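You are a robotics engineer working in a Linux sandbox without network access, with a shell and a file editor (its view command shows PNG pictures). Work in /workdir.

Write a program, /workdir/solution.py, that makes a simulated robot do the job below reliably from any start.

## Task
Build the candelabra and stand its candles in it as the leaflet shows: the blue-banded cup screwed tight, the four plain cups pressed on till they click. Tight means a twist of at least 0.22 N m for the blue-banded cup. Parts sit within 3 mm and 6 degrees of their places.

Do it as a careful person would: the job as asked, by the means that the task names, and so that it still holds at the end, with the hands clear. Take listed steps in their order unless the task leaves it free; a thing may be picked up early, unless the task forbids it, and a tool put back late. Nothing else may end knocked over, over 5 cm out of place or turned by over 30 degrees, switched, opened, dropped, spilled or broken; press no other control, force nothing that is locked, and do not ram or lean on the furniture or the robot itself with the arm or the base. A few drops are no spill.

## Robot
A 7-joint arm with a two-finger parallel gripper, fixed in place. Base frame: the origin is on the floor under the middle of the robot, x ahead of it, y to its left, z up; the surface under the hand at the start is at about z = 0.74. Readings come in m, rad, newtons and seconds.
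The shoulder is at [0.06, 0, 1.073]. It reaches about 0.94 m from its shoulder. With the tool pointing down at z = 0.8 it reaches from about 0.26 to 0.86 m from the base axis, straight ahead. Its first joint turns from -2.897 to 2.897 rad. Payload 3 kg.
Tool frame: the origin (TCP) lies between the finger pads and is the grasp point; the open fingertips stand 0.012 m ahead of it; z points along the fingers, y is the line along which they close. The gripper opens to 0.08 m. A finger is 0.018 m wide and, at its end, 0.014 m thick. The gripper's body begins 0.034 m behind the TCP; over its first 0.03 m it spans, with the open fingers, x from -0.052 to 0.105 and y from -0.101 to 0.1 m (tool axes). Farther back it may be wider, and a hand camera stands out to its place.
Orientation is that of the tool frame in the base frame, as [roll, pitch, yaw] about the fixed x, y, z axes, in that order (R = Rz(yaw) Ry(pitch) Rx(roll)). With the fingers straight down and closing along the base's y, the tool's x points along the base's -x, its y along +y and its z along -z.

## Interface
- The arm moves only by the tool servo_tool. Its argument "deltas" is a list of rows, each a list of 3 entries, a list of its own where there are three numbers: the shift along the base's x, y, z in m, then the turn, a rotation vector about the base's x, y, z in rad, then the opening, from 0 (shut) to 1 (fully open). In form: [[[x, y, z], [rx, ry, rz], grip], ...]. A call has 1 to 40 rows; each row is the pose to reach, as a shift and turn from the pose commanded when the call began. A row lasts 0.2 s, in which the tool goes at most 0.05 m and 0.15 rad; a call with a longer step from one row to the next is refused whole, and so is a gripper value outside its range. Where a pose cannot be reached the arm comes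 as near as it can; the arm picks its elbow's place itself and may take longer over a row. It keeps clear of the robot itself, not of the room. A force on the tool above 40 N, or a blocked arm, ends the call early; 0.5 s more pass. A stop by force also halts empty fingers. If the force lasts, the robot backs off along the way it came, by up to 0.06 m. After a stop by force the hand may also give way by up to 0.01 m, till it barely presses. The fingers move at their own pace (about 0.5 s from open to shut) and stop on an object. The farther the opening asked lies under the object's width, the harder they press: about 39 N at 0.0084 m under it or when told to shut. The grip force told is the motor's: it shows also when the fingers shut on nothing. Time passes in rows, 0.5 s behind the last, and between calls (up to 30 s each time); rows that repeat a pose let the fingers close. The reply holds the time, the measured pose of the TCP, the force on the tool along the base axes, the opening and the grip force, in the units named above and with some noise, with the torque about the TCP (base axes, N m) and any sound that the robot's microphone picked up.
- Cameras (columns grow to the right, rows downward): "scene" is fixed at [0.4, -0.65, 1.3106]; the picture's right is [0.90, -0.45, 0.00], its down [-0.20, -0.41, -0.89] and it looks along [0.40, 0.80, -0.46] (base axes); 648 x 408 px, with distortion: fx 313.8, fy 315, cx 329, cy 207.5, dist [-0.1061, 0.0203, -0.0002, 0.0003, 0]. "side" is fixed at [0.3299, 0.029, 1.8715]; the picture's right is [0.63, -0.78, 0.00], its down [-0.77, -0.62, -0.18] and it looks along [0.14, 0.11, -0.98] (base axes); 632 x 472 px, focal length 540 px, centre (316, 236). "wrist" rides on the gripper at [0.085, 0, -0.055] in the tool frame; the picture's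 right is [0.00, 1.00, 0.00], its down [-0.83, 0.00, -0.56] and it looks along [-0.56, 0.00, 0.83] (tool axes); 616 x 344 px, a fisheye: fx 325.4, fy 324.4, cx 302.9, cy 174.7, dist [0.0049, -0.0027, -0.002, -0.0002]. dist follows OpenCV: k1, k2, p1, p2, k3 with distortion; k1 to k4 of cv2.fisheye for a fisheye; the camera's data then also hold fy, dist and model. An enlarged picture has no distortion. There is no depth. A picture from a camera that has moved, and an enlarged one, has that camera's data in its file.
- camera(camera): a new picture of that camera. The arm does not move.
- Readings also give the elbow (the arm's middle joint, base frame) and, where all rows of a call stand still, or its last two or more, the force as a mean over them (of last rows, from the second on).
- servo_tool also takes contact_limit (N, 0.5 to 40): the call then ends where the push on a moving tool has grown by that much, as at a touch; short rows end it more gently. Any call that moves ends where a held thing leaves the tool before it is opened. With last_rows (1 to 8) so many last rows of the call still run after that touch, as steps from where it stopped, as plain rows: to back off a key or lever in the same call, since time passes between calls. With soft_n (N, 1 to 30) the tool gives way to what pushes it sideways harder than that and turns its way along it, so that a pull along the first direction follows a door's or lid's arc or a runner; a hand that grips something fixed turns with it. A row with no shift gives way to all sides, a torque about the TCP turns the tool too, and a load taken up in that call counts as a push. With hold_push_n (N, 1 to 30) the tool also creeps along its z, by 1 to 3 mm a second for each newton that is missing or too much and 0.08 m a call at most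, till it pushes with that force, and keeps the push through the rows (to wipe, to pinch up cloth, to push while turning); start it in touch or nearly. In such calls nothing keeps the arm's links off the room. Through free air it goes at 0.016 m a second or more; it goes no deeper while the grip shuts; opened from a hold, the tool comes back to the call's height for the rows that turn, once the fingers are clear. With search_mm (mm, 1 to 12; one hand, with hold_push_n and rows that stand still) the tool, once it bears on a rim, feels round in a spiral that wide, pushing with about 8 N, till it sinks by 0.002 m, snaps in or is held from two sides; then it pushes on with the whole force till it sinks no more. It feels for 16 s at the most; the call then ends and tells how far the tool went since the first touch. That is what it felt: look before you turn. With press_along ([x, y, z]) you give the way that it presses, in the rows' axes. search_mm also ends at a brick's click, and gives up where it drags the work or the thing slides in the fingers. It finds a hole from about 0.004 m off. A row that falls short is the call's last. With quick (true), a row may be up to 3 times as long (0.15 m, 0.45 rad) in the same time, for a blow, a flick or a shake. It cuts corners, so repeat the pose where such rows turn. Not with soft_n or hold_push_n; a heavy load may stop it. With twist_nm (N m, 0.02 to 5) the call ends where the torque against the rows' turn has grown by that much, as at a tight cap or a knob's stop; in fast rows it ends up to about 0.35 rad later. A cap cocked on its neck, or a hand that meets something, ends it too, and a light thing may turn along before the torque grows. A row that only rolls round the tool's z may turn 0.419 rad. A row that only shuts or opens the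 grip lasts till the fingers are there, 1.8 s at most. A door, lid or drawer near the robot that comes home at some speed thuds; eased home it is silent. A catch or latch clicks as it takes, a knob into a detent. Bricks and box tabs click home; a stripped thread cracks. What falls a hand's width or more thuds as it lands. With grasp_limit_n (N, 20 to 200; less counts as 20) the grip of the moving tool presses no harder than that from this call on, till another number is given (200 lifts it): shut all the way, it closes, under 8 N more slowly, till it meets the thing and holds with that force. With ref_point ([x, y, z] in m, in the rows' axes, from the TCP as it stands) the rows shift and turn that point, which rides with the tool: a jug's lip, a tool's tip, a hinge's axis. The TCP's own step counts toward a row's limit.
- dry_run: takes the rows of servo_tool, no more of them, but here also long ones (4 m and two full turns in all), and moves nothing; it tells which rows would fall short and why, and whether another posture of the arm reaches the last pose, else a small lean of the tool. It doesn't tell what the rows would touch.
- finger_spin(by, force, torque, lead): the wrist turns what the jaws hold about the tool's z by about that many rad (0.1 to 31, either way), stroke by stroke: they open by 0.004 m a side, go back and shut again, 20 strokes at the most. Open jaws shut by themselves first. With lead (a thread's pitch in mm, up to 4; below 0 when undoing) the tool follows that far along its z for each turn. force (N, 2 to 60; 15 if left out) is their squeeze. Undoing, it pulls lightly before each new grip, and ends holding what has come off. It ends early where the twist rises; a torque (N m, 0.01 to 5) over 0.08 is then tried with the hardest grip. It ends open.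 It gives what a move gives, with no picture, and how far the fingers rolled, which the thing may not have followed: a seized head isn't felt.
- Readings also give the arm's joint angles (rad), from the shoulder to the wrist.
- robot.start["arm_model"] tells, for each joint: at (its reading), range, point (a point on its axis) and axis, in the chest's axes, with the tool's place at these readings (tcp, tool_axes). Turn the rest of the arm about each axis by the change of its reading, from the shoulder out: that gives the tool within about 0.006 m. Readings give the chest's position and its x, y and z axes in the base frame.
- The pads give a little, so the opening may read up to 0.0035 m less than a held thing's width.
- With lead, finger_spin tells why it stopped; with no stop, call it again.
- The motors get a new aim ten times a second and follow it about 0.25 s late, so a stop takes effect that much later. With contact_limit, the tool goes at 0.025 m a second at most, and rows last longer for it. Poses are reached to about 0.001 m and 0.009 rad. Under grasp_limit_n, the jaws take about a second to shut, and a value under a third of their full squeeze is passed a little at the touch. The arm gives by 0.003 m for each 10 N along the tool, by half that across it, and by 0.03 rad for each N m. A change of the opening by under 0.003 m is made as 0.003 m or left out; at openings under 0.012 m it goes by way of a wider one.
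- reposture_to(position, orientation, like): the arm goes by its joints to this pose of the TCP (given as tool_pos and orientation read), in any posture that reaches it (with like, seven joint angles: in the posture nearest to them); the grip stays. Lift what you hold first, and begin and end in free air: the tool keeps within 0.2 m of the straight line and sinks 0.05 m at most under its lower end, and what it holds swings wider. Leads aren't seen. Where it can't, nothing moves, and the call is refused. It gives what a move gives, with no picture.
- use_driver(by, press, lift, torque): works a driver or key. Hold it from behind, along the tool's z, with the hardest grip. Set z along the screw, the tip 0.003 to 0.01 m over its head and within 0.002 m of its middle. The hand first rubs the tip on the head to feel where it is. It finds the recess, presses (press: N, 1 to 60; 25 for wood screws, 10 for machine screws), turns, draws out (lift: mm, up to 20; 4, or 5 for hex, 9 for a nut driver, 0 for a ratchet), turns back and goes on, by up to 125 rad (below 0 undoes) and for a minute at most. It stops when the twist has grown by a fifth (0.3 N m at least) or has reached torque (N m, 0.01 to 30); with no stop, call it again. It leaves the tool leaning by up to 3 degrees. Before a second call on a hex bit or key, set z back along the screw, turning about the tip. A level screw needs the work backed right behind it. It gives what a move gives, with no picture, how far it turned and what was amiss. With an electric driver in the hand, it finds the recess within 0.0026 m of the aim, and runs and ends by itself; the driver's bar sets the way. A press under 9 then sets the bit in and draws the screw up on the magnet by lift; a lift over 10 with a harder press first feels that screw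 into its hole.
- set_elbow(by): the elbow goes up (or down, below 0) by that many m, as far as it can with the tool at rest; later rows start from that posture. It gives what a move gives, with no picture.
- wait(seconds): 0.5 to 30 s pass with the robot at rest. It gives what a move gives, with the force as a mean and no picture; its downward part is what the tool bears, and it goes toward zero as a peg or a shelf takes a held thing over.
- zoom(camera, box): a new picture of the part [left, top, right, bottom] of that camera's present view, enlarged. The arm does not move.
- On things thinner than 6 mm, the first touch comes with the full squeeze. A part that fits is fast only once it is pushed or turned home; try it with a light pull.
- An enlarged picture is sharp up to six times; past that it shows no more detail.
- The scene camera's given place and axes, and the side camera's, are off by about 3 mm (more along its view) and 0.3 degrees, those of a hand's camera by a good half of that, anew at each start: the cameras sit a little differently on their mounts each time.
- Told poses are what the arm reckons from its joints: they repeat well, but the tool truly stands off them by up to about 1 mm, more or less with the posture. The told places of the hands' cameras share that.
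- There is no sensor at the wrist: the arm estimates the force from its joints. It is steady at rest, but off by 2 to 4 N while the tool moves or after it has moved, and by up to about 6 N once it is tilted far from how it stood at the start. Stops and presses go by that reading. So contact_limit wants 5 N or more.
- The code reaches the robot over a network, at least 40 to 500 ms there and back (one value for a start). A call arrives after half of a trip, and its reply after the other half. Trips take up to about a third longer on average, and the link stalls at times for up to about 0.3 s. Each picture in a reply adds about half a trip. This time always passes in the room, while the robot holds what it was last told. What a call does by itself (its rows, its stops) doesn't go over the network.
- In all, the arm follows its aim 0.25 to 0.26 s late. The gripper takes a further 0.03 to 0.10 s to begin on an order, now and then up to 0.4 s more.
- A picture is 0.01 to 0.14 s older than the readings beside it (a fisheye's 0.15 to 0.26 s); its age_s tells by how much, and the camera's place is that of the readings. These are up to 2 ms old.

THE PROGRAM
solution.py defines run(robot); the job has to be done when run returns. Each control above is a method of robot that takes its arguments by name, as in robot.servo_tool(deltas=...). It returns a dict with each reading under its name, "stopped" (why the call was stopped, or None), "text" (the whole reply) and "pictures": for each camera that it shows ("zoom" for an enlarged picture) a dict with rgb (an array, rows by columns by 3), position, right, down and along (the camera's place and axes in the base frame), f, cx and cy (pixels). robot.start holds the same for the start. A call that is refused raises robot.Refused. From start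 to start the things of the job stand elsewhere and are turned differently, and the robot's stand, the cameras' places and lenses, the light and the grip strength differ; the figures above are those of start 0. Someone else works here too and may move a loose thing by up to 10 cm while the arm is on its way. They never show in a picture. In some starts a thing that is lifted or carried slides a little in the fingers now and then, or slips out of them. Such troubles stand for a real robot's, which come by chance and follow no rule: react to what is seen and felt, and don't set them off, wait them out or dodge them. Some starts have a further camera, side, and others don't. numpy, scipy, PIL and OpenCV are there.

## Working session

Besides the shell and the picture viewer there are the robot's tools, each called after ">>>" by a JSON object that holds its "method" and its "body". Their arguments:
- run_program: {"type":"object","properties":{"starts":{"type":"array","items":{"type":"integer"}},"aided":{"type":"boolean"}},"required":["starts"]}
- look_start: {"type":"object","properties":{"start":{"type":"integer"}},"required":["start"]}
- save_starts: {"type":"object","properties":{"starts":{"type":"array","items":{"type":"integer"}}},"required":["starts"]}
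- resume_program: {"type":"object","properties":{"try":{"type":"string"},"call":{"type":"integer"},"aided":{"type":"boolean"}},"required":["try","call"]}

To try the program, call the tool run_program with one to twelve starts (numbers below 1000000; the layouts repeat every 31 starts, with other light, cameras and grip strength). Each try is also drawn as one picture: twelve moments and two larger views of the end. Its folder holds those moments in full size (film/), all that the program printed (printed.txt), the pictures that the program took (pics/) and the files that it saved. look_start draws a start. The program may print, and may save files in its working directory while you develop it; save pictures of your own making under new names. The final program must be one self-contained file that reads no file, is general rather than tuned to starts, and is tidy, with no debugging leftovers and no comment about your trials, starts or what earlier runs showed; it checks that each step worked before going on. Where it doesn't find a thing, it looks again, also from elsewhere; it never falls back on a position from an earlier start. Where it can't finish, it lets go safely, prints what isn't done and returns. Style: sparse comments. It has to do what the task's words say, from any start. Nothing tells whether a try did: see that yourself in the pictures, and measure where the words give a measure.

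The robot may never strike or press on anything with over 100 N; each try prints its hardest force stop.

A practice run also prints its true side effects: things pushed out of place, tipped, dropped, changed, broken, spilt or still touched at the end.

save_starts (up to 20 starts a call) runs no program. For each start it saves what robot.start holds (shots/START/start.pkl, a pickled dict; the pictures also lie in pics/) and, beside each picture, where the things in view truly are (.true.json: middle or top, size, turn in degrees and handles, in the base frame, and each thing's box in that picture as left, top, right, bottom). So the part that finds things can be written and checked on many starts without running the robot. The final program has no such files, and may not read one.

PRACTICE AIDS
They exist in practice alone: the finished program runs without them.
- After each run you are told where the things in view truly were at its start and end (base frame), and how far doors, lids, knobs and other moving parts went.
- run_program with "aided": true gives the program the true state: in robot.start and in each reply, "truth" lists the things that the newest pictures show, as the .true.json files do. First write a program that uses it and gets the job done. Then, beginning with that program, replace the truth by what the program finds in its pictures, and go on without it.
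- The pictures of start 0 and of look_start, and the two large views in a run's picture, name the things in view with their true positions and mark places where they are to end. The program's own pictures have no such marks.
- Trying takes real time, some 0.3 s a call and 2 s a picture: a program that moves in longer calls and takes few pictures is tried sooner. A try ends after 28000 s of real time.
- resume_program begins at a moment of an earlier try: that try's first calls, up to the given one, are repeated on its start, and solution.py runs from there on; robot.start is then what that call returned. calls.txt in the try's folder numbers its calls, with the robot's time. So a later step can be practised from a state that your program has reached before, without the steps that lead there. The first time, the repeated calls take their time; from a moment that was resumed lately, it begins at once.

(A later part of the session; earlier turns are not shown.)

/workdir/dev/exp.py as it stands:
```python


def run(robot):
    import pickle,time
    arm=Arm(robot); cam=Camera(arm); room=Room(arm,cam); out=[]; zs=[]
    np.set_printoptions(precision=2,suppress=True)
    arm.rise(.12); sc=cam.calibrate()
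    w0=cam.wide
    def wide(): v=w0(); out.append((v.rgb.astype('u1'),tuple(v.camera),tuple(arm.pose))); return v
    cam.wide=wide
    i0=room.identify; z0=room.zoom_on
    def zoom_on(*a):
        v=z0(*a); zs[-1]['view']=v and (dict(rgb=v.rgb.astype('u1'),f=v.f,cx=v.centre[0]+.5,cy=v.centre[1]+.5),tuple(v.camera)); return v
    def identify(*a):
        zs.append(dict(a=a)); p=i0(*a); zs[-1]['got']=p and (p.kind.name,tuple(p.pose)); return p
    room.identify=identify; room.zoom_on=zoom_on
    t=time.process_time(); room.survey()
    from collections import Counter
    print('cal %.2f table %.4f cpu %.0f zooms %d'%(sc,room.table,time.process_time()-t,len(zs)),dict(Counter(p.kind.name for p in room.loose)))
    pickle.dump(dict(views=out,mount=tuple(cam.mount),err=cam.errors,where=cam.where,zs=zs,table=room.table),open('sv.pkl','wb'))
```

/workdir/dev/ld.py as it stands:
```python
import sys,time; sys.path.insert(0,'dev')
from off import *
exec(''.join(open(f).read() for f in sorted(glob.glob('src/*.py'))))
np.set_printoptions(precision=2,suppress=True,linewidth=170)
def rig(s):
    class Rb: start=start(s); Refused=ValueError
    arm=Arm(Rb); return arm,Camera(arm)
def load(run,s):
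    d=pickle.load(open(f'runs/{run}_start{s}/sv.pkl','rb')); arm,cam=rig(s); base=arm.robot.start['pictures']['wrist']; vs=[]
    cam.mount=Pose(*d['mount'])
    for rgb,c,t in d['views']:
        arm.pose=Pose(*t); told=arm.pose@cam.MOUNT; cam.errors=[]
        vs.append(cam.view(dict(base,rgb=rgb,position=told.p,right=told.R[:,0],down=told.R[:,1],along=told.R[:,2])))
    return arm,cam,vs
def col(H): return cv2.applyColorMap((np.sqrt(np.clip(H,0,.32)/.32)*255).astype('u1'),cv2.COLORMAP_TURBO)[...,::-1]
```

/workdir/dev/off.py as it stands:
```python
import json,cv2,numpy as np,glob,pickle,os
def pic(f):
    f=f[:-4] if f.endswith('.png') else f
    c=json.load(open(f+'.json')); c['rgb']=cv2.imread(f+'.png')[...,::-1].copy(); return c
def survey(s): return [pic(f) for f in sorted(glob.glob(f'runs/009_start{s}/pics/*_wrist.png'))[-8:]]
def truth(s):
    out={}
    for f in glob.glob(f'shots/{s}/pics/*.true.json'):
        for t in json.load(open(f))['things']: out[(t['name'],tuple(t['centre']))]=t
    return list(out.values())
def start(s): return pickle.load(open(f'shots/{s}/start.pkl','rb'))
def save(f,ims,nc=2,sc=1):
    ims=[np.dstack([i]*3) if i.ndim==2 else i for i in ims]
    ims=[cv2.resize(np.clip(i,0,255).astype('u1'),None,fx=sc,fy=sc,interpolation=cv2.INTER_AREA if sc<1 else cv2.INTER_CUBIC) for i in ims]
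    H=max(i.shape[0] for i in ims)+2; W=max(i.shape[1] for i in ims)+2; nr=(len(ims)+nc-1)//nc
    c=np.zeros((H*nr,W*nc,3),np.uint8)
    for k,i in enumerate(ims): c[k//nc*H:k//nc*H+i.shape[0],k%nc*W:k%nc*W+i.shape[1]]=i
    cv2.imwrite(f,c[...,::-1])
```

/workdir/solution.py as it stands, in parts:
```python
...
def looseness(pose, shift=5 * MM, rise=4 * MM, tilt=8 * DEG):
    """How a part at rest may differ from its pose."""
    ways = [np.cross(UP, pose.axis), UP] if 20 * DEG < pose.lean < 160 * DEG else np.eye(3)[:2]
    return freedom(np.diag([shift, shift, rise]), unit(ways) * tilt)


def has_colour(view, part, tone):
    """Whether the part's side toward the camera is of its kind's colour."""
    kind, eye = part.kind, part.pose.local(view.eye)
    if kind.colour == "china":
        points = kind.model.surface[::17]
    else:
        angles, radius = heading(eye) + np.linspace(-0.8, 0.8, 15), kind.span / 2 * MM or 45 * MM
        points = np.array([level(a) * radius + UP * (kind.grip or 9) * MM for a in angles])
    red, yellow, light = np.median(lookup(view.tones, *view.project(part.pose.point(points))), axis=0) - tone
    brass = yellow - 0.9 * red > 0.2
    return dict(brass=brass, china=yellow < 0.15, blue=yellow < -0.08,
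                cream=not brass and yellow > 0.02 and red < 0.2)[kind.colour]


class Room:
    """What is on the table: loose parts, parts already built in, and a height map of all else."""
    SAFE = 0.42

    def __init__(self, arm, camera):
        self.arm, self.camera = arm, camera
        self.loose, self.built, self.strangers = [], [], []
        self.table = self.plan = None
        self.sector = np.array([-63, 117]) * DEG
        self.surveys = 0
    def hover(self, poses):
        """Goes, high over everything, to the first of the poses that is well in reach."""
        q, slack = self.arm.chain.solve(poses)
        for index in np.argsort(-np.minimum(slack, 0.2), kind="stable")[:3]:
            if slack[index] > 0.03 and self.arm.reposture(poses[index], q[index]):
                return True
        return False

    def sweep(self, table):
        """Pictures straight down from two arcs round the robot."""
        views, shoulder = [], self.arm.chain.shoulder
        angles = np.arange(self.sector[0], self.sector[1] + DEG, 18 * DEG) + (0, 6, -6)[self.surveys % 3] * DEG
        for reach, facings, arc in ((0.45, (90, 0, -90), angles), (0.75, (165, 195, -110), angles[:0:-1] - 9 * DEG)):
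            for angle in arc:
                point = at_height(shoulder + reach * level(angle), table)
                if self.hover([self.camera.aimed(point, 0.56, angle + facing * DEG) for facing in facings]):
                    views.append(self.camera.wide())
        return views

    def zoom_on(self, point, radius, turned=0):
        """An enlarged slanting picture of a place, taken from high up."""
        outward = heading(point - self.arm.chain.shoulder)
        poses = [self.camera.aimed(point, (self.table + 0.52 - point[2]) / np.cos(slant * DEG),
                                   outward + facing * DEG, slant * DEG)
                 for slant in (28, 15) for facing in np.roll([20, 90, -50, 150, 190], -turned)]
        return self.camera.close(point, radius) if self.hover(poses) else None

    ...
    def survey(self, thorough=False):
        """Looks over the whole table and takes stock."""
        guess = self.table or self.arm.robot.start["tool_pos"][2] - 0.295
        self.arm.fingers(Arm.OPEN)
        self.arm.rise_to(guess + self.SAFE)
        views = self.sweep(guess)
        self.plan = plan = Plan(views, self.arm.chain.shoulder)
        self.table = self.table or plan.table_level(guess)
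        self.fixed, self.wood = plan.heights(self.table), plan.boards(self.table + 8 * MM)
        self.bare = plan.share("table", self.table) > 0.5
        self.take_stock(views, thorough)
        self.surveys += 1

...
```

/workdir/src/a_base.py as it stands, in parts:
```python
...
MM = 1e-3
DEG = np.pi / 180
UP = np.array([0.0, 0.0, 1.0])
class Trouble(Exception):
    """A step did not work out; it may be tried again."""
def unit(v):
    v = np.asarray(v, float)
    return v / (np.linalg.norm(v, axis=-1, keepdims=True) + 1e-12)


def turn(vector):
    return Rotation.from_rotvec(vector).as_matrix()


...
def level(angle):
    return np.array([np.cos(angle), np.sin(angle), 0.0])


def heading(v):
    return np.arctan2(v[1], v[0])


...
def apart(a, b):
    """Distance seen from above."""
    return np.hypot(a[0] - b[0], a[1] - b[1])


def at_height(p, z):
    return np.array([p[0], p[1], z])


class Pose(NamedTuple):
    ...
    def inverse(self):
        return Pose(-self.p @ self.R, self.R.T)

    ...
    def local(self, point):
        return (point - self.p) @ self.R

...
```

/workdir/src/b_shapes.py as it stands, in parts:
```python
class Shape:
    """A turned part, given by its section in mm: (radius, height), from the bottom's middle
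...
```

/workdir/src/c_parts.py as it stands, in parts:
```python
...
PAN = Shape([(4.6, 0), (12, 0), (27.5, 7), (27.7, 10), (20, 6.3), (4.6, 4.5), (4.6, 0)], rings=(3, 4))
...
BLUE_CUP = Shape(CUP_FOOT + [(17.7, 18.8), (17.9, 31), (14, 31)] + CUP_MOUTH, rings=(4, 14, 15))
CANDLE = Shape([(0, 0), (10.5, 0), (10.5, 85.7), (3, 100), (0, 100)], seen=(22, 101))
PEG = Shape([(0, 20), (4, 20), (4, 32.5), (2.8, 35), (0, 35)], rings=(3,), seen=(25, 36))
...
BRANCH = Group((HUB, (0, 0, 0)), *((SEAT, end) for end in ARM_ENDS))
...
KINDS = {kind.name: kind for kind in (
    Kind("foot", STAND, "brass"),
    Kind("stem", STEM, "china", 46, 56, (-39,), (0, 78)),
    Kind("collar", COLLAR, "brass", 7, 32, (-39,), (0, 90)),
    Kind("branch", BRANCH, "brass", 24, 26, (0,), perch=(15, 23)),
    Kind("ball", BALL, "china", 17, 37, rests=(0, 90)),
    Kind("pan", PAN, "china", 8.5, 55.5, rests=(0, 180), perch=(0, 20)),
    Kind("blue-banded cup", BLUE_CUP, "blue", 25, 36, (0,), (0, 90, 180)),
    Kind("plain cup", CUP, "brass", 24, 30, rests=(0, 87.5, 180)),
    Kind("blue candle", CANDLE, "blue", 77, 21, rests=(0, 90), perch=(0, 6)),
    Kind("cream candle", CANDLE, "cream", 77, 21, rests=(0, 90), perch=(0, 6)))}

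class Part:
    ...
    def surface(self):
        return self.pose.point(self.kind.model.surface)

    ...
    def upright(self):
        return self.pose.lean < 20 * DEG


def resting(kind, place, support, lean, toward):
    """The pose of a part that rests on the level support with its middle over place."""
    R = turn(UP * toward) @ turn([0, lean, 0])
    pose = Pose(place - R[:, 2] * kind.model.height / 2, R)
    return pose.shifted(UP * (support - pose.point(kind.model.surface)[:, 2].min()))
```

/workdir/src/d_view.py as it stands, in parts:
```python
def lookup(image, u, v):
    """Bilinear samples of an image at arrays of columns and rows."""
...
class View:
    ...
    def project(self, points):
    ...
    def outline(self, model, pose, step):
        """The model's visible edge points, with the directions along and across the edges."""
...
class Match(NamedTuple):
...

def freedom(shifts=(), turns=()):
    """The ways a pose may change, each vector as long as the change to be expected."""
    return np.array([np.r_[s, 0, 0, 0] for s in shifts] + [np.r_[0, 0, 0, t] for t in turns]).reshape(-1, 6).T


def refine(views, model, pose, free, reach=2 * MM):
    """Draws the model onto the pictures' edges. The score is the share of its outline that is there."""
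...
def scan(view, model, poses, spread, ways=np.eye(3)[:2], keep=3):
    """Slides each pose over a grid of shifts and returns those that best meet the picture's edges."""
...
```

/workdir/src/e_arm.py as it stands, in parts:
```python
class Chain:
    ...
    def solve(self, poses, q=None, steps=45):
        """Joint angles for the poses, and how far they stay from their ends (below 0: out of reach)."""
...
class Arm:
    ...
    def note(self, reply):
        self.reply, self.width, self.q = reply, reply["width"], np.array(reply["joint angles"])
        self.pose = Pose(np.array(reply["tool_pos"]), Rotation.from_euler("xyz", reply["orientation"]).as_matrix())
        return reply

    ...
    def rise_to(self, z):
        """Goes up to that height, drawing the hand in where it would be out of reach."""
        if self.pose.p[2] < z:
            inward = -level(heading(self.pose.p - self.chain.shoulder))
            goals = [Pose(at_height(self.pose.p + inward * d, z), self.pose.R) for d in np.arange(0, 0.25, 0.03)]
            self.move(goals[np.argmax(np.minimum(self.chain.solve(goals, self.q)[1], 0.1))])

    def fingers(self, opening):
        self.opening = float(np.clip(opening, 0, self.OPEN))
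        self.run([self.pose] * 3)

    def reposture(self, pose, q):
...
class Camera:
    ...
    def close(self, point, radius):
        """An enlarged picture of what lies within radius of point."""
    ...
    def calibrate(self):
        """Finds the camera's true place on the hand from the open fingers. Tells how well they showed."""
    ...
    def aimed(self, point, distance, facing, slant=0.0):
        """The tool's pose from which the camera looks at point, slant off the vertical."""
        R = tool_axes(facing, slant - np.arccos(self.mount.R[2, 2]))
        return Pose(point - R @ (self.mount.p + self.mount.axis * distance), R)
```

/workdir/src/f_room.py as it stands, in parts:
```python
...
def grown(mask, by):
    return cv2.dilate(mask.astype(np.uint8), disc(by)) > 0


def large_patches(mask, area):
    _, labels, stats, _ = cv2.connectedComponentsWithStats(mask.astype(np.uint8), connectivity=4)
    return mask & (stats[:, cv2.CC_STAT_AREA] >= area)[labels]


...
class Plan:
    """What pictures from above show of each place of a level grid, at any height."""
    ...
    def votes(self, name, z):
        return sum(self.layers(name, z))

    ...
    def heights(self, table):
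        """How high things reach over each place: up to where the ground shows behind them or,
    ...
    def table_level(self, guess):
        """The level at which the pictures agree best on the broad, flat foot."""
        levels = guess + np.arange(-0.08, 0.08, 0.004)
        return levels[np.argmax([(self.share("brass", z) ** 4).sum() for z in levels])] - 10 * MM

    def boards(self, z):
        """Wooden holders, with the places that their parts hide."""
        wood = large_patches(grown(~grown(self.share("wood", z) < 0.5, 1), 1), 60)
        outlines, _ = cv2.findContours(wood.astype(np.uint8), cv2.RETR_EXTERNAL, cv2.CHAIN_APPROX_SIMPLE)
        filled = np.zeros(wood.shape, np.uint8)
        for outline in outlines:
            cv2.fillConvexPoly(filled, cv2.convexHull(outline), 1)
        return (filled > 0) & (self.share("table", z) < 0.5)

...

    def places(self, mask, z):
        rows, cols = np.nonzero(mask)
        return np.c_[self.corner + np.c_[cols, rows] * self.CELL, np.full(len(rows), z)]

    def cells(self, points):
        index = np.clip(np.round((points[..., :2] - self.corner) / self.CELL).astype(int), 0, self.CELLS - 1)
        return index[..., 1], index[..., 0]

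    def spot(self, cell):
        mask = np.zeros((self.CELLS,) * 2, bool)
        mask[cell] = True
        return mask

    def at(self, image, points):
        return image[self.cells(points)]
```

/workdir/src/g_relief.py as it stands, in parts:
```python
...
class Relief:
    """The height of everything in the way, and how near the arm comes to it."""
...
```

View /workdir/pics/plan.png

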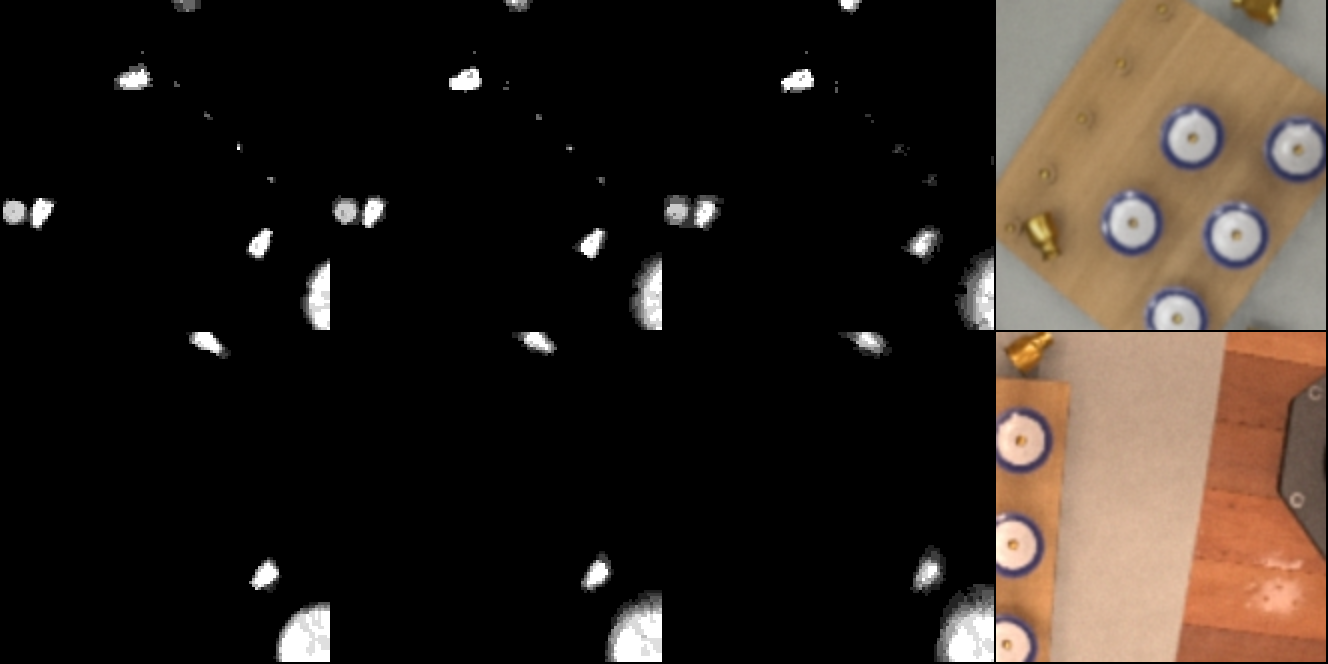

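```bash
cd /workdir && grep -h -i "spin\|rolled\|twist" runs/014_start0/printed.txt runs/01[5-9]_start0/printed.txt | cut -c1-700 | head -5; python - <<'E'
import re
def sub(f,a,b):
    s=open(f).read(); assert a in s,(f,a); open(f,'w').write(s.replace(a,b,1))
sub('src/c_parts.py','''CANDLE = Shape([(0, 0), (10.5, 0), (10.5, 85.7), (3, 100), (0, 100)], seen=(22, 101))''',
'''BARE_CANDLE = Shape([(0, 0), (10.5, 0), (10.5, 85.7), (3, 100), (0, 100)])
CANDLE = Shape(BARE_CANDLE.section / MM, seen=(22, 101))''')
sub('src/c_parts.py','(-39,), (0, 78))','(-39,), (0, 78, 180))')
sub('src/c_parts.py','"brass", 7, 32','"brass", 12, 32')
sub('src/c_parts.py','''        return self.pose.lean < 20 * DEG
''','''        return self.pose.lean < 25 * DEG

    @property
    def lying(self):
        return 25 * DEG <= self.pose.lean <= 155 * DEG
''')
sub('src/d_view.py','''def freedom(shifts=(), turns=()):
    """The ways a pose may change, each vector as long as the change to be expected."""
    return np.array([np.r_[s, 0, 0, 0] for s in shifts] + [np.r_[0, 0, 0, t] for t in turns]).reshape(-1, 6).T''',
'''def freedom(shifts, turns=(), lever=(0, 0, 0)):
    """The ways a pose may change, each vector as long as the change to be expected.
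    The lever leads from the point that it turns about to the model's middle."""
    return np.array([np.r_[s, 0, 0, 0] for s in shifts] + [np.r_[np.cross(t, lever), t] for t in turns]).T''')
E
cat > src/h_survey.py <<'E'


def looseness(part):
    """How a part at rest may differ from its pose."""
    if part.lying:
        return freedom(np.eye(3) * 5 * MM, unit([np.cross(UP, part.pose.axis), UP]) * 8 * DEG)
    turns = [UP * 8 * DEG] if part.kind.model is BRANCH else np.eye(3)[:2] * DEG
    return freedom(np.diag([5, 5, 1]) * MM, turns)


def has_colour(view, part, tone):
    """Whether the part's side toward the camera is of its kind's colour."""
    kind, eye = part.kind, part.pose.local(view.eye)
    if kind.colour == "china":
        points = kind.model.surface[::17]
    else:
        angles, radius = heading(eye) + np.linspace(-0.8, 0.8, 15), kind.span / 2 * MM or 45 * MM
        points = np.array([level(a) * radius + UP * (kind.grip or 9) * MM for a in angles])
    red, yellow, _ = np.median(lookup(view.tones, *view.project(part.pose.point(points))), axis=0) - tone
    brass = yellow - 0.9 * red > 0.2
    return dict(brass=brass, china=yellow < 0.15, blue=yellow < -0.08,
                cream=not brass and yellow > 0.02 and red < 0.2)[kind.colour]


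class Room:
    """What is on the table: loose parts, parts already built in, and a height map of all else."""
    SAFE = 0.42

    def __init__(self, arm, camera):
        self.arm, self.camera = arm, camera
        self.loose, self.built, self.strangers = [], [], []
        self.table = self.plan = self.fixed = self.wood = self.top = None
        self.sector = np.array([-63, 117]) * DEG
        self.surveys = 0

    def relief(self, *without, extra=()):
        return Relief(self, [part.surface for part in self.loose + self.built if part not in without] + list(extra))

    def hover(self, poses):
        """Goes, high over everything, to the first of the poses that is well in reach."""
        q, slack = self.arm.chain.solve(poses)
        for index in np.argsort(-np.minimum(slack, 0.2), kind="stable")[:3]:
            if slack[index] > 0.03 and self.arm.reposture(poses[index], q[index]):
                return True
        return False

    def sweep(self, table):
        """Pictures straight down from two arcs round the robot."""
        views, shoulder = [], self.arm.chain.shoulder
        angles = np.arange(self.sector[0], self.sector[1] + DEG, 18 * DEG) + (0, 6, -6)[self.surveys % 3] * DEG
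        for reach, facings, arc in ((0.45, (90, 0, -90), angles), (0.75, (165, 195, -110), angles[:0:-1] - 9 * DEG)):
            for angle in arc:
                point = at_height(shoulder + reach * level(angle), table)
                if self.hover([self.camera.aimed(point, 0.56, angle + facing * DEG) for facing in facings]):
                    views.append(self.camera.wide())
        return views

    def zoom_on(self, point, radius):
        """An enlarged slanting picture of a place, taken from high up."""
        outward = heading(point - self.arm.chain.shoulder)
        poses = [self.camera.aimed(point, (self.table + 0.52 - point[2]) / np.cos(slant * DEG),
                                   outward + facing * DEG, slant * DEG)
                 for slant in (28, 15) for facing in np.roll([20, 90, -50, 150, 190], -self.surveys)]
        return self.camera.close(point, radius) if self.hover(poses) else None

    def guesses(self, kind, place, lean):
        """Poses that a part with its middle near place may have."""
        on_wood = int(self.plan.at(self.wood, place))
        if lean == 0:
            yaws = np.arange(0, 90, 3) if kind.model is BRANCH else [0]
            return [Pose(at_height(place, self.table + kind.perch[on_wood] * MM), turn(UP * a * DEG)) for a in yaws]
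        return [resting(kind, place, self.table + 8 * MM * on_wood, lean * DEG, toward * DEG)
                for toward in range(0, 360, 15 if lean < 180 else 360)]

    def recognise(self, view, place, kinds):
        """The part of one of these kinds that the view shows at place, if any."""
        best = Match(None, 0.68)
        for kind in kinds:
            for lean in kind.rests:
                spread = 0.045 if kind.model is CANDLE and lean else 0.016
                for start in scan(view, kind.model, self.guesses(kind, place, lean), spread):
                    match = refine([view], kind.model, start, looseness(Part(kind, start)))
                    if match.score > best.score and has_colour(view, Part(kind, match.pose), self.plan.tone):
                        best = Match(Part(kind, match.pose), match.score)
        return best.pose

    def identify(self, place, kinds):
        size = max(max(kind.model.radius, kind.model.height * 0.6) for kind in kinds)
        view = self.zoom_on(at_height(place, self.table + min(size * 0.6, 0.05)), size + 20 * MM)
        return view and self.recognise(view, place, kinds)

    def footprint(self, part, margin):
        mask = np.zeros(self.fixed.shape, bool)
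        mask[self.plan.cells(part.surface)] = True
        return grown(ndimage.binary_fill_holes(mask), margin / Plan.CELL)

    def candidates(self, place, radius, brass):
        """The kinds of part that a patch of that size and colour can be."""
        ring = np.array([[level((a + 90 * k) * DEG) for k in range(4)] for a in range(0, 90, 2)])
        share = self.plan.at(brass, place + ring * radius * 0.7).mean()
        if radius > 40 * MM:
            return [KINDS["foot"]] if share > 0.3 else []
        spokes = self.plan.at(grown(brass > 0.4, 1), place + np.multiply.outer([0.035, 0.06, 0.085], ring))
        if share > 0.3 and spokes.mean((0, 2)).max() > 0.8:
            return [KINDS["branch"]]
        sizes = {"stem": (15, 40), "pan": (18, 40), "ball": (11, 26), "blue-banded cup": (9, 26), "collar": (7, 26),
                 "plain cup": (7, 26), "blue candle": (0, 18), "cream candle": (0, 18)}
        shares = {"brass": (0.25, 1), "blue": (0, 0.95), "china": (0, 0.4), "cream": (0, 0.4)}
        return [KINDS[name] for name, (low, high) in sizes.items() if low * MM <= radius <= high * MM
                and shares[KINDS[name].colour][0] <= share <= shares[KINDS[name].colour][1]]

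    def survey(self, thorough=False):
        """Looks over the whole table and takes stock."""
        guess = self.table or self.arm.robot.start["tool_pos"][2] - 0.295
        self.arm.fingers(Arm.OPEN)
        self.arm.rise_to(guess + self.SAFE)
        self.chart(self.sweep(guess), guess)
        self.take_stock(thorough)
        self.surveys += 1

    def chart(self, views, guess):
        self.plan = plan = Plan(views, self.arm.chain.shoulder)
        self.table = self.table or plan.table_level(guess)
        self.fixed, self.wood = plan.heights(self.table), plan.boards(self.table + 8 * MM)
        self.top = plan.table_top(self.table)

    def take_stock(self, thorough):
        plan, earlier, self.loose = self.plan, self.loose, []
        brass = plan.share("brass", self.table + 16 * MM)
        things = (self.fixed > 10 * MM) | (brass > 0.7)
        broad = grown(~grown(~things, 11), 16) & ~grown(~grown(brass < 0.3, 2), 3)
        things &= (~broad | (brass > 0.7)) & grown(self.top, 5) & (plan.distances(self.arm.chain.shoulder) < 0.97)
        for part in self.built[:1]:
            things &= ~self.footprint(part, 7 * MM)
        while True:
            depth = ndimage.distance_transform_edt(things) * Plan.CELL
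            depth *= (depth > 7 * MM) | (self.fixed > 70 * MM)
            if not depth.any():
                break
            cell = np.unravel_index((cv2.blur(depth, (3, 3)) * (depth > 0)).argmax(), depth.shape)
            place, radius = plan.place(cell), depth[cell]
            kinds = self.candidates(place, radius, brass)
            part = next((p for p in earlier if apart(p.centre, place) < 9 * MM and p not in self.loose), None)
            if not part and kinds and (thorough or all(apart(place, other) > 0.01 for other in self.strangers)):
                part = self.identify(place, kinds)
            things &= ~grown(plan.spot(cell), radius / Plan.CELL + (0 if part else 2))
            if part and all(apart(part.centre, other.centre) > 12 * MM for other in self.loose + self.built):
                self.loose.append(part)
                things &= ~self.footprint(part, 7 * MM)
            else:
                self.strangers.append(place)
        self.leave_only_fixtures()

    def leave_only_fixtures(self):
        """Takes the known parts out of the height map, and puts in the wooden holders and their pegs."""
        board = self.wood & grown(~grown(~self.wood, 18), 28)
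        brass = np.max([self.plan.share("brass", self.table + h * MM) for h in (12, 16, 20)], axis=0)
        self.fixed = np.maximum(self.fixed, 26 * MM * (board & (brass > 0.25)))
        for part in self.loose + self.built:
            self.fixed[self.footprint(part, 8 * MM)] = 0
            if part.kind.model is PAN and self.plan.at(board, part.centre):
                self.fixed[grown(self.plan.spot(self.plan.cells(part.centre)), 1)] = 28 * MM
        self.fixed = np.maximum(self.fixed, np.where(board, 8 * MM, 25 * MM * self.wood))

    def clearings(self, part, count=5):
        """The freest places of the table within easy reach, away from the candelabra."""
        reach = self.plan.distances(self.arm.chain.shoulder)
        free = self.top & (self.fixed == 0) & (self.plan.distances(self.built[0].centre) > 0.125)
        for other in self.loose:
            if other is not part:
                free &= ~self.footprint(other, 0)
        room = ndimage.distance_transform_edt(free) * Plan.CELL * (reach > 0.3) * (reach < 0.75)
        places = []
        while len(places) < count and room.max() > 30 * MM:
            places.append(self.plan.place(np.unravel_index(room.argmax(), room.shape)))
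            room *= self.plan.distances(places[-1]) > 0.06
        return places
E
python - <<'E'
def sub(f,a,b):
    s=open(f).read(); assert a in s,(f,a); open(f,'w').write(s.replace(a,b,1))
sub('/workdir/src/f_room.py','''    def boards(self, z):''','''    def table_top(self, z):
        bare = large_patches(self.share("table", z) > 0.5, 500) & (self.votes("seen", z) > 2)
        top = np.zeros(bare.shape, np.uint8)
        if not bare.any():
            raise Trouble("the table was not seen")
        return cv2.fillConvexPoly(top, cv2.convexHull(cv2.findNonZero(bare.astype(np.uint8))), 1) > 0

    def boards(self, z):''')
sub('/workdir/src/f_room.py','''    def places(self, mask, z):
        rows, cols = np.nonzero(mask)
        return np.c_[self.corner + np.c_[cols, rows] * self.CELL, np.full(len(rows), z)]
''','''    def distances(self, point):
        x, y = (self.corner - point[:2])[:, None] + np.arange(self.CELLS) * self.CELL
        return np.hypot(x, y[:, None])
''')
E
cat > dev/t1.py <<'E'
exec(open('dev/ld.py').read())
for s in (5,3):
  arm,cam,vs=load('024',s); room=Room(arm,cam); room.chart(vs,.74); print(room.table)
  def ident(place,kinds):
      print(np.round(place[:2]*1e3),[k.name[:6] for k in kinds],end='; ')
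  room.identify=ident; room.take_stock(False); print()
E
python dev/t1.py
```

```text
spin t 262.8 [0.5052, 0.2289, 0.9533] F [-0.2, -1.0, -2.1] T [0.17, 0.12, -0.11] w 0.0521 0.1 ['mean force: [-0.18, -1.04, -2.13]', 'fingers rolled: 17.279', 'strokes: 7']
spin t 310.5 [0.5053, 0.2283, 0.9516] F [0.6, -0.2, -1.6] T [-0.03, 0.15, -0.02] w 0.0524 0.0 ['mean force: [0.53, -0.19, -1.63]', 'fingers rolled: 8.133', 'strokes: 5', 'stopped: the twist at the wrist rose to the torque asked for']
0.7380000000000001
[ 692. -112.] ['foot']; [604.  72.] ['stem', 'pan']; [680. 120.] ['stem', 'pan']; [592. 244.] ['stem', 'pan']; [596. 156.] ['stem', 'pan']; [672. 208.] ['stem', 'pan']; [ 556. -532.] ['stem', 'pan', 'ball', 'blue-b']; [ 548. -344.] ['blue-b', 'collar', 'plain ']; [808. -48.] ['stem', 'ball', 'blue-b', 'collar', 'plain ', 'blue c', 'cream ']; [ 516. -160.] ['stem', 'ball', 'blue-b', 'blue c', 'cream ']; [612.  -4.] ['blue-b', 'collar', 'plain ', 'blue c']; [ 800. -164.] ['blue-b', 'collar', 'plain ', 'blue c']; [532. 308.] ['blue-b', 'collar', 'plain ', 'blue c']; [596. 340.] ['blue-b', 'collar', 'plain ', 'blue c']; [812. 116.] ['blue-b', 'collar', 'plain ', 'blue c']; [536. 544.] ['blue-b', 'collar', 'plain ', 'blue c']; [ 516. -264.] ['blue-b', 'collar', 'plain ', 'blue c']; [ 628. -312.] ['blue-b', 'collar', 'plain ', 'blue c']; [ 580. -424.] ['ball', 'blue-b', 'collar', 'plain ', 'blue c', 'cream ']; [ 472. -376.] ['blue-b', 'collar', 'plain ', 'blue c']; [ 736. -492.] ['ball', 'blue-b', 'blue c', 'cream ']; [ 744. -440.] ['ball', 'blue-b', 'blue c', 'cream ']; [ 752. -388.] ['ball', 'blue-b', 'blue c', 'cream ']; [ 768. -284.] ['blue c', 'cream ']; [572. 464.] ['blue c', 'cream ']; [572. 404.] ['blue c', 'cream ']; [ 760. -332.] ['blue c', 'cream ']; [ 780. -416.]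 ['blue c', 'cream ']; [ 536. -304.] ['blue c', 'cream ']; [572. 804.] ['blue c', 'cream ']; [ 772. -468.] ['blue c', 'cream ']; [512. 404.] ['blue c', 'cream ']; [548. 804.] ['blue c', 'cream ']; [512. 464.] ['blue c', 'cream ']; [ 580. -328.] ['collar', 'plain ', 'blue c', 'cream ']; [516. 804.] ['blue c', 'cream ']; [516. 852.] ['blue c', 'cream ']; [ 792. -356.] ['blue c', 'cream ']; [500. 852.] ['blue c', 'cream ']; 
0.7380000000000001
[448. 396.] ['foot']; [ 68. 580.] ['stem', 'pan']; [216. 544.] ['stem', 'pan']; [192. 460.] ['stem', 'pan']; [156. 604.] ['stem', 'pan']; [132. 520.] ['stem', 'pan']; [832. 268.] ['stem', 'pan']; [512. 172.] ['branch']; [320. 476.] ['blue-b', 'collar', 'plain ']; [228. 792.] ['stem', 'ball', 'blue-b', 'collar', 'plain ', 'blue c', 'cream ']; [ 24. 512.] ['blue-b', 'collar', 'plain ', 'blue c']; [444. 592.] ['blue-b', 'collar', 'plain ', 'blue c']; [332. 312.] ['stem', 'ball', 'blue-b', 'blue c', 'cream ']; [-148.  760.] ['blue-b', 'collar', 'plain ', 'blue c']; [580. 116.] ['blue-b', 'collar', 'plain ', 'blue c']; [564. 236.] ['ball', 'blue-b', 'collar', 'plain ', 'blue c', 'cream ']; [160. 692.] ['blue-b', 'collar', 'plain ', 'blue c']; [460. 100.] ['blue-b', 'collar', 'plain ', 'blue c']; [444. 220.] ['blue-b', 'collar', 'plain ', 'blue c']; [764. 168.] ['ball', 'blue-b', 'blue c', 'cream ']; [-96. 828.] ['ball', 'blue-b', 'blue c', 'cream ']; [728. 208.] ['blue c', 'cream ']; [688. 244.] ['ball', 'blue-b', 'blue c', 'cream ']; [-12. 516.] ['blue-b', 'collar', 'plain ', 'blue c']; [612. 316.] ['blue c', 'cream ']; [724. 264.] ['blue c', 'cream ']; [676. 312.] ['blue c', 'cream ']; [-24. 692.] ['blue c', 'cream ']; [-64. 736.] ['blue c', 'cream ']; [-64. 648.] ['blue c', 'cream ']; [-108.  688.] ['blue c', 'cream ']; [ 44. 536.] ['blue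 c', 'cream ']; [484. 136.] ['collar', 'plain ', 'blue c', 'cream ']; [652. 280.] ['blue c', 'cream ']; [540. 144.] ['blue c', 'cream ']; [468. 200.] ['collar', 'plain ', 'blue c', 'cream ']; [748. 236.] ['blue c', 'cream ']; [648. 336.] ['blue c', 'cream ']; [  4. 496.] ['blue c', 'cream ']; [-124.  716.] ['blue c', 'cream ']; 
```

```bash
cd /workdir && python - <<'E'
def sub(f,a,b):
    s=open(f).read(); assert a in s,(f,a); open(f,'w').write(s.replace(a,b,1))
sub('src/h_survey.py','''        spokes = self.plan.at(grown(brass > 0.4, 1), place + np.multiply.outer([0.035, 0.06, 0.085], ring))
        if share > 0.3 and spokes.mean((0, 2)).max() > 0.8:''','''        spokes = self.plan.at(grown(self.fixed > 10 * MM, 1), place + np.multiply.outer([0.035, 0.055, 0.075], ring))
        if share > 0.3 and spokes.mean((0, 2)).max() > 0.9 and spokes.mean() < 0.7:''')
sub('src/h_survey.py','''        if share > 0.3 and spokes.mean((0, 2)).max() > 0.9 and spokes.mean() < 0.7:''','''        if share > 0.3 and spokes.mean((0, 2)).max() > 0.9:''')
E
python dev/t1.py | grep -o "\[[^;]*branch[^;]*"; cat > build.sh <<'E'
#!/bin/sh
cat src/*.py $1 > solution.py
E
chmod +x build.sh; ./build.sh dev/exp.py
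```

```text
[ 548. -344.] ['branch']
[512. 172.] ['branch']
```

>>> {"method": "run_program", "body": {"starts": [0,1,2,3], "aided": true}}

```text
start 0: the program crashed; ended at 295 s after 188 calls; force stops 0; side effects: none; picture: runs/025_start0/film.png
truly, at the start (base frame, m): candelabra foot middle [0.506, 0.229, 0.834], turned 52.0 degrees; china stem middle [0.679, -0.179, 0.775], turned -27.0 degrees; brass collar middle [0.274, 0.164, 0.747], turned -10.0 degrees; four-armed branch middle [0.582, 0.012, 0.765], turned -48.0 degrees; china ball middle [0.428, 0.095, 0.756], turned 6.0 degrees; drip pan middle [0.175, 0.404, 0.765], turned -45.0 degrees; blue taper candle middle [0.793, 0.054, 0.796], turned -48.0 degrees; drip pan middle [0.237, 0.343, 0.765], turned -45.0 degrees; blue taper candle middle [0.828, 0.014, 0.796], turned -48.0 degrees; drip pan middle [0.298, 0.281, 0.765], turned -45.0 degrees; blue taper candle middle [0.863, -0.025, 0.796], turned -48.0 degrees; drip pan middle [0.261, 0.429, 0.765], turned -45.0 degrees; blue taper candle middle [0.722, 0.133, 0.796], turned -48.0 degrees; drip pan middle [0.323, 0.367, 0.765], turned -45.0 degrees; cream taper candle middle [0.757, 0.093, 0.796], turned -48.0 degrees; plain brass cup middle [0.383, 0.588, 0.754], turned 131.0 degrees
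truly, at the end (base frame, m): candelabra foot middle [0.506, 0.229, 0.834], turned 52.0 degrees; china stem middle [0.679, -0.179, 0.775], turned -27.0 degrees; brass collar middle [0.274, 0.164, 0.747], turned -10.0 degrees; four-armed branch middle [0.582, 0.012, 0.765], turned -48.0 degrees; china ball middle [0.428, 0.095, 0.756], turned 6.0 degrees; drip pan middle [0.175, 0.404, 0.765], turned -45.0 degrees; blue taper candle middle [0.793, 0.054, 0.796], turned -48.0 degrees; drip pan middle [0.237, 0.343, 0.765], turned -45.0 degrees; blue taper candle middle [0.828, 0.014, 0.796], turned -48.0 degrees; drip pan middle [0.298, 0.281, 0.765], turned -45.0 degrees; blue taper candle middle [0.863, -0.025, 0.796], turned -48.0 degrees; drip pan middle [0.261, 0.429, 0.765], turned -45.0 degrees; blue taper candle middle [0.722, 0.133, 0.796], turned -48.0 degrees; drip pan middle [0.323, 0.367, 0.765], turned -45.0 degrees; cream taper candle middle [0.757, 0.093, 0.796], turned -48.0 degrees; plain brass cup middle [0.383, 0.588, 0.754], turned 131.0 degrees
cal 1.00 table 0.7383 cpu 70 zooms 49 {'foot': 1, 'pan': 5, 'stem': 1, 'blue-banded cup': 1, 'plain cup': 4, 'blue candle': 8, 'cream candle': 1}
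Traceback (most recent call last):
  File "solution.py", line 1032, in run
    pickle.dump(dict(views=out,mount=tuple(cam.mount),err=cam.errors,where=cam.where,zs=zs,table=room.table),open('sv.pkl','wb'))
    ~~~~~~~~~~~^^^^^^^^^^^^^^^^^^^^^^^^^^^^^^^^^^^^^^^^^^^^^^^^^^^^^^^^^^^^^^^^^^^^^^^^^^^^^^^^^^^^^^^^^^^^^^^^^^^^^^^^^^^^^^^^^^
_pickle.PicklingError: Can't pickle <class '<run_path>.Kind'>: import of module '<run_path>' failed

start 1: the program crashed; ended at 249 s after 164 calls; force stops 0; side effects: none; picture: runs/025_start1/film.png
truly, at the start (base frame, m): candelabra foot middle [0.454, 0.297, 0.834], turned -133.0 degrees; china stem middle [0.796, -0.032, 0.775], turned -27.0 degrees; brass collar middle [0.354, 0.209, 0.747], turned 113.0 degrees; four-armed branch middle [0.644, 0.055, 0.765], turned 1.0 degrees; china ball middle [0.42, 0.178, 0.756], turned -80.0 degrees; drip pan middle [0.149, 0.438, 0.765], turned -44.0 degrees; blue taper candle middle [0.723, 0.26, 0.796], turned -39.0 degrees; drip pan middle [0.212, 0.377, 0.765], turned -44.0 degrees; blue taper candle middle [0.764, 0.226, 0.796], turned -39.0 degrees; drip pan middle [0.275, 0.317, 0.765], turned -44.0 degrees; blue taper candle middle [0.805, 0.192, 0.796], turned -39.0 degrees; drip pan middle [0.234, 0.464, 0.765], turned -44.0 degrees; blue taper candle middle [0.641, 0.327, 0.796], turned -39.0 degrees; drip pan middle [0.298, 0.403, 0.765], turned -44.0 degrees; cream taper candle middle [0.682, 0.293, 0.796], turned -39.0 degrees; plain brass cup middle [0.311, 0.599, 0.754], turned -143.0 degrees
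truly, at the end (base frame, m): candelabra foot middle [0.454, 0.297, 0.834], turned -133.0 degrees; china stem middle [0.796, -0.032, 0.775], turned -27.0 degrees; brass collar middle [0.354, 0.209, 0.747], turned 113.0 degrees; four-armed branch middle [0.644, 0.055, 0.765], turned 1.0 degrees; china ball middle [0.42, 0.178, 0.756], turned -80.0 degrees; drip pan middle [0.149, 0.438, 0.765], turned -44.0 degrees; blue taper candle middle [0.723, 0.26, 0.796], turned -39.0 degrees; drip pan middle [0.212, 0.377, 0.765], turned -44.0 degrees; blue taper candle middle [0.764, 0.226, 0.796], turned -39.0 degrees; drip pan middle [0.275, 0.317, 0.765], turned -44.0 degrees; blue taper candle middle [0.805, 0.192, 0.796], turned -39.0 degrees; drip pan middle [0.234, 0.464, 0.765], turned -44.0 degrees; blue taper candle middle [0.641, 0.327, 0.796], turned -39.0 degrees; drip pan middle [0.298, 0.403, 0.765], turned -44.0 degrees; cream taper candle middle [0.682, 0.293, 0.796], turned -39.0 degrees; plain brass cup middle [0.311, 0.599, 0.754], turned -143.0 degrees
cal 0.99 table 0.7401 cpu 64 zooms 42 {'foot': 1, 'pan': 5, 'stem': 1, 'plain cup': 4, 'blue-banded cup': 1, 'blue candle': 7, 'cream candle': 1}
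Traceback (most recent call last):
  File "solution.py", line 1032, in run
    pickle.dump(dict(views=out,mount=tuple(cam.mount),err=cam.errors,where=cam.where,zs=zs,table=room.table),open('sv.pkl','wb'))
    ~~~~~~~~~~~^^^^^^^^^^^^^^^^^^^^^^^^^^^^^^^^^^^^^^^^^^^^^^^^^^^^^^^^^^^^^^^^^^^^^^^^^^^^^^^^^^^^^^^^^^^^^^^^^^^^^^^^^^^^^^^^^^
_pickle.PicklingError: Can't pickle <class '<run_path>.Kind'>: import of module '<run_path>' failed

start 2: the program crashed; ended at 273 s after 182 calls; force stops 0; side effects: none; picture: runs/025_start2/film.png
truly, at the start (base frame, m): candelabra foot middle [0.537, 0.437, 0.834], turned -7.0 degrees; china stem middle [0.716, -0.009, 0.775], turned 73.0 degrees; brass collar middle [0.384, 0.384, 0.747], turned 120.0 degrees; four-armed branch middle [0.612, 0.159, 0.765], turned 0.0 degrees; china ball middle [0.429, 0.285, 0.756], turned 168.0 degrees; drip pan middle [0.138, 0.597, 0.765], turned -52.0 degrees; blue taper candle middle [0.76, 0.288, 0.796], turned -35.0 degrees; drip pan middle [0.192, 0.529, 0.765], turned -52.0 degrees; blue taper candle middle [0.803, 0.258, 0.796], turned -35.0 degrees; drip pan middle [0.246, 0.461, 0.765], turned -52.0 degrees; blue taper candle middle [0.847, 0.228, 0.796], turned -35.0 degrees; drip pan middle [0.226, 0.612, 0.765], turned -52.0 degrees; blue taper candle middle [0.672, 0.348, 0.796], turned -35.0 degrees; drip pan middle [0.281, 0.543, 0.765], turned -52.0 degrees; cream taper candle middle [0.716, 0.318, 0.796], turned -35.0 degrees; plain brass cup middle [0.405, 0.461, 0.754], turned 172.0 degrees
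truly, at the end (base frame, m): candelabra foot middle [0.537, 0.437, 0.834], turned -7.0 degrees; china stem middle [0.716, -0.009, 0.775], turned 73.0 degrees; brass collar middle [0.384, 0.384, 0.747], turned 120.0 degrees; four-armed branch middle [0.612, 0.159, 0.765], turned 0.0 degrees; china ball middle [0.429, 0.285, 0.756], turned 168.0 degrees; drip pan middle [0.138, 0.597, 0.765], turned -52.0 degrees; blue taper candle middle [0.76, 0.288, 0.796], turned -35.0 degrees; drip pan middle [0.192, 0.529, 0.765], turned -52.0 degrees; blue taper candle middle [0.803, 0.258, 0.796], turned -35.0 degrees; drip pan middle [0.246, 0.461, 0.765], turned -52.0 degrees; blue taper candle middle [0.847, 0.228, 0.796], turned -35.0 degrees; drip pan middle [0.226, 0.612, 0.765], turned -52.0 degrees; blue taper candle middle [0.672, 0.348, 0.796], turned -35.0 degrees; drip pan middle [0.281, 0.543, 0.765], turned -52.0 degrees; cream taper candle middle [0.716, 0.318, 0.796], turned -35.0 degrees; plain brass cup middle [0.405, 0.461, 0.754], turned 172.0 degrees
cal 0.97 table 0.7341 cpu 68 zooms 38 {'pan': 5, 'stem': 1, 'ball': 1, 'plain cup': 4, 'collar': 1, 'blue candle': 7, 'cream candle': 1}
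Traceback (most recent call last):
  File "solution.py", line 1032, in run
    pickle.dump(dict(views=out,mount=tuple(cam.mount),err=cam.errors,where=cam.where,zs=zs,table=room.table),open('sv.pkl','wb'))
    ~~~~~~~~~~~^^^^^^^^^^^^^^^^^^^^^^^^^^^^^^^^^^^^^^^^^^^^^^^^^^^^^^^^^^^^^^^^^^^^^^^^^^^^^^^^^^^^^^^^^^^^^^^^^^^^^^^^^^^^^^^^^^
_pickle.PicklingError: Can't pickle <class '<run_path>.Kind'>: import of module '<run_path>' failed

start 3: the program crashed; ended at 339 s after 197 calls; force stops 0; side effects: none; picture: runs/025_start3/film.png
truly, at the start (base frame, m): candelabra foot middle [0.45, 0.397, 0.834], turned -30.0 degrees; china stem middle [0.829, 0.267, 0.775], turned -103.0 degrees; brass collar middle [-0.004, 0.515, 0.747], turned -138.0 degrees; four-armed branch middle [0.511, 0.167, 0.765], turned -127.0 degrees; china ball middle [0.333, 0.31, 0.756], turned 43.0 degrees; drip pan middle [0.069, 0.581, 0.765], turned -45.0 degrees; blue taper candle middle [0.689, 0.244, 0.796], turned -45.0 degrees; drip pan middle [0.131, 0.52, 0.765], turned -45.0 degrees; blue taper candle middle [0.727, 0.207, 0.796], turned -45.0 degrees; drip pan middle [0.192, 0.458, 0.765], turned -45.0 degrees; blue taper candle middle [0.764, 0.169, 0.796], turned -45.0 degrees; drip pan middle [0.155, 0.606, 0.765], turned -45.0 degrees; blue taper candle middle [0.614, 0.319, 0.796], turned -45.0 degrees; drip pan middle [0.217, 0.544, 0.765], turned -45.0 degrees; cream taper candle middle [0.652, 0.282, 0.796], turned -45.0 degrees; plain brass cup middle [0.155, 0.691, 0.762], turned 106.0 degrees
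truly, at the end (base frame, m): candelabra foot middle [0.45, 0.397, 0.834], turned -30.0 degrees; china stem middle [0.829, 0.267, 0.775], turned -103.0 degrees; brass collar middle [-0.004, 0.515, 0.747], turned -138.0 degrees; four-armed branch middle [0.511, 0.167, 0.765], turned -127.0 degrees; china ball middle [0.333, 0.31, 0.756], turned 43.0 degrees; drip pan middle [0.069, 0.581, 0.765], turned -45.0 degrees; blue taper candle middle [0.689, 0.244, 0.796], turned -45.0 degrees; drip pan middle [0.131, 0.52, 0.765], turned -45.0 degrees; blue taper candle middle [0.727, 0.207, 0.796], turned -45.0 degrees; drip pan middle [0.192, 0.458, 0.765], turned -45.0 degrees; blue taper candle middle [0.764, 0.169, 0.796], turned -45.0 degrees; drip pan middle [0.155, 0.606, 0.765], turned -45.0 degrees; blue taper candle middle [0.614, 0.319, 0.796], turned -45.0 degrees; drip pan middle [0.217, 0.544, 0.765], turned -45.0 degrees; cream taper candle middle [0.652, 0.282, 0.796], turned -45.0 degrees; plain brass cup middle [0.155, 0.691, 0.762], turned 106.0 degrees
cal 1.00 table 0.7383 cpu 72 zooms 43 {'foot': 1, 'pan': 5, 'stem': 1, 'plain cup': 4, 'blue-banded cup': 1, 'blue candle': 6, 'cream candle': 1}
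Traceback (most recent call last):
  File "solution.py", line 1032, in run
    pickle.dump(dict(views=out,mount=tuple(cam.mount),err=cam.errors,where=cam.where,zs=zs,table=room.table),open('sv.pkl','wb'))
    ~~~~~~~~~~~^^^^^^^^^^^^^^^^^^^^^^^^^^^^^^^^^^^^^^^^^^^^^^^^^^^^^^^^^^^^^^^^^^^^^^^^^^^^^^^^^^^^^^^^^^^^^^^^^^^^^^^^^^^^^^^^^^
_pickle.PicklingError: Can't pickle <class '<run_path>.Kind'>: import of module '<run_path>' failed
```

```bash
cd /workdir && cat >> dev/ld.py <<'E'
def replay(run,s):
    arm,cam=rig(s); fs=sorted(glob.glob(f'runs/{run}_start{s}/pics/*.png'))
    def view(f):
        p=pic(f); told=Pose(np.array(p['position']),np.array([p[k] for k in('right','down','along')]).T)
        arm.pose=told@cam.MOUNT.inverse(); cam.errors=[]; return cam.view(p)
    zs=[f for f in fs if 'zoom' in f]; ws=[f for f in fs if 'wrist' in f][1:]
    it=iter(zs[:2]); cam.close=lambda *a:view(next(it)); cam.calibrate()
    return arm,cam,[view(f) for f in ws],[view(f) for f in zs[2:]]
def overlay(v,model,pose,sc=1,im=None,c=(255,0,0)):
    im=cv2.resize(np.clip(v.rgb,0,255).astype('u1'),None,fx=sc,fy=sc) if im is None else im
    X=v.outline(model,pose,1.5*MM)[0]
    for a,b in zip(*v.project(X)): cv2.circle(im,(int((a+.5)*sc),int((b+.5)*sc)),0,c,-1)
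    return im
def text(im,t,y=12): cv2.putText(im,t,(2,y),0,.4,(0,0,0),2); cv2.putText(im,t,(2,y),0,.4,(0,255,0),1); return im
E
cat > dev/t3.py <<'E'
exec(open('dev/ld.py').read())
run,s=sys.argv[1],int(sys.argv[2])
arm,cam,vs,zs=replay(run,s); room=Room(arm,cam); room.chart(vs,.74); ims=[]
r0=refine; log=[]
def refine(views,model,*a):
    m=r0(views,model,*a); log.append((m.score,model,m.pose)); return m
def zoom_on(point,radius):
    off=[np.linalg.norm(np.cross(point-v.eye,v.camera.axis)) for v in zs]
    return zs[np.argmin(off)] if min(off)<.012 else None
room.zoom_on=zoom_on; rc=room.recognise
def recognise(view,place,kinds):
    log.clear(); p=rc(view,place,kinds)
    sc,model,pose=max(log,key=lambda l:l[0],default=(0,None,None))
    if p: sc=[l[0] for l in log if l[2] is p.pose][0]; model,pose=p.kind.model,p.pose
    k=200/view.rgb.shape[0]
    if not model: return p
    im=overlay(view,model,pose,k); text(im,'%.2f %s'%(sc,p and p.kind.name)); text(im,str([k.name[:3] for k in kinds]).replace("'",'').replace(' ',''),195)
    ims.append(im); return p
room.recognise=recognise; room.take_stock(False); save('pics/id.png',ims,8)
from collections import Counter
print(room.table,dict(Counter(p.kind.name for p in room.loose)))
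E
time python dev/t3.py 025 0
```

```text
0.7340000000000001 {'foot': 1, 'pan': 5, 'stem': 1, 'plain cup': 4, 'blue candle': 7, 'cream candle': 1}
real	1m10.274s
user	1m8.548s
sys	0m3.720s
```

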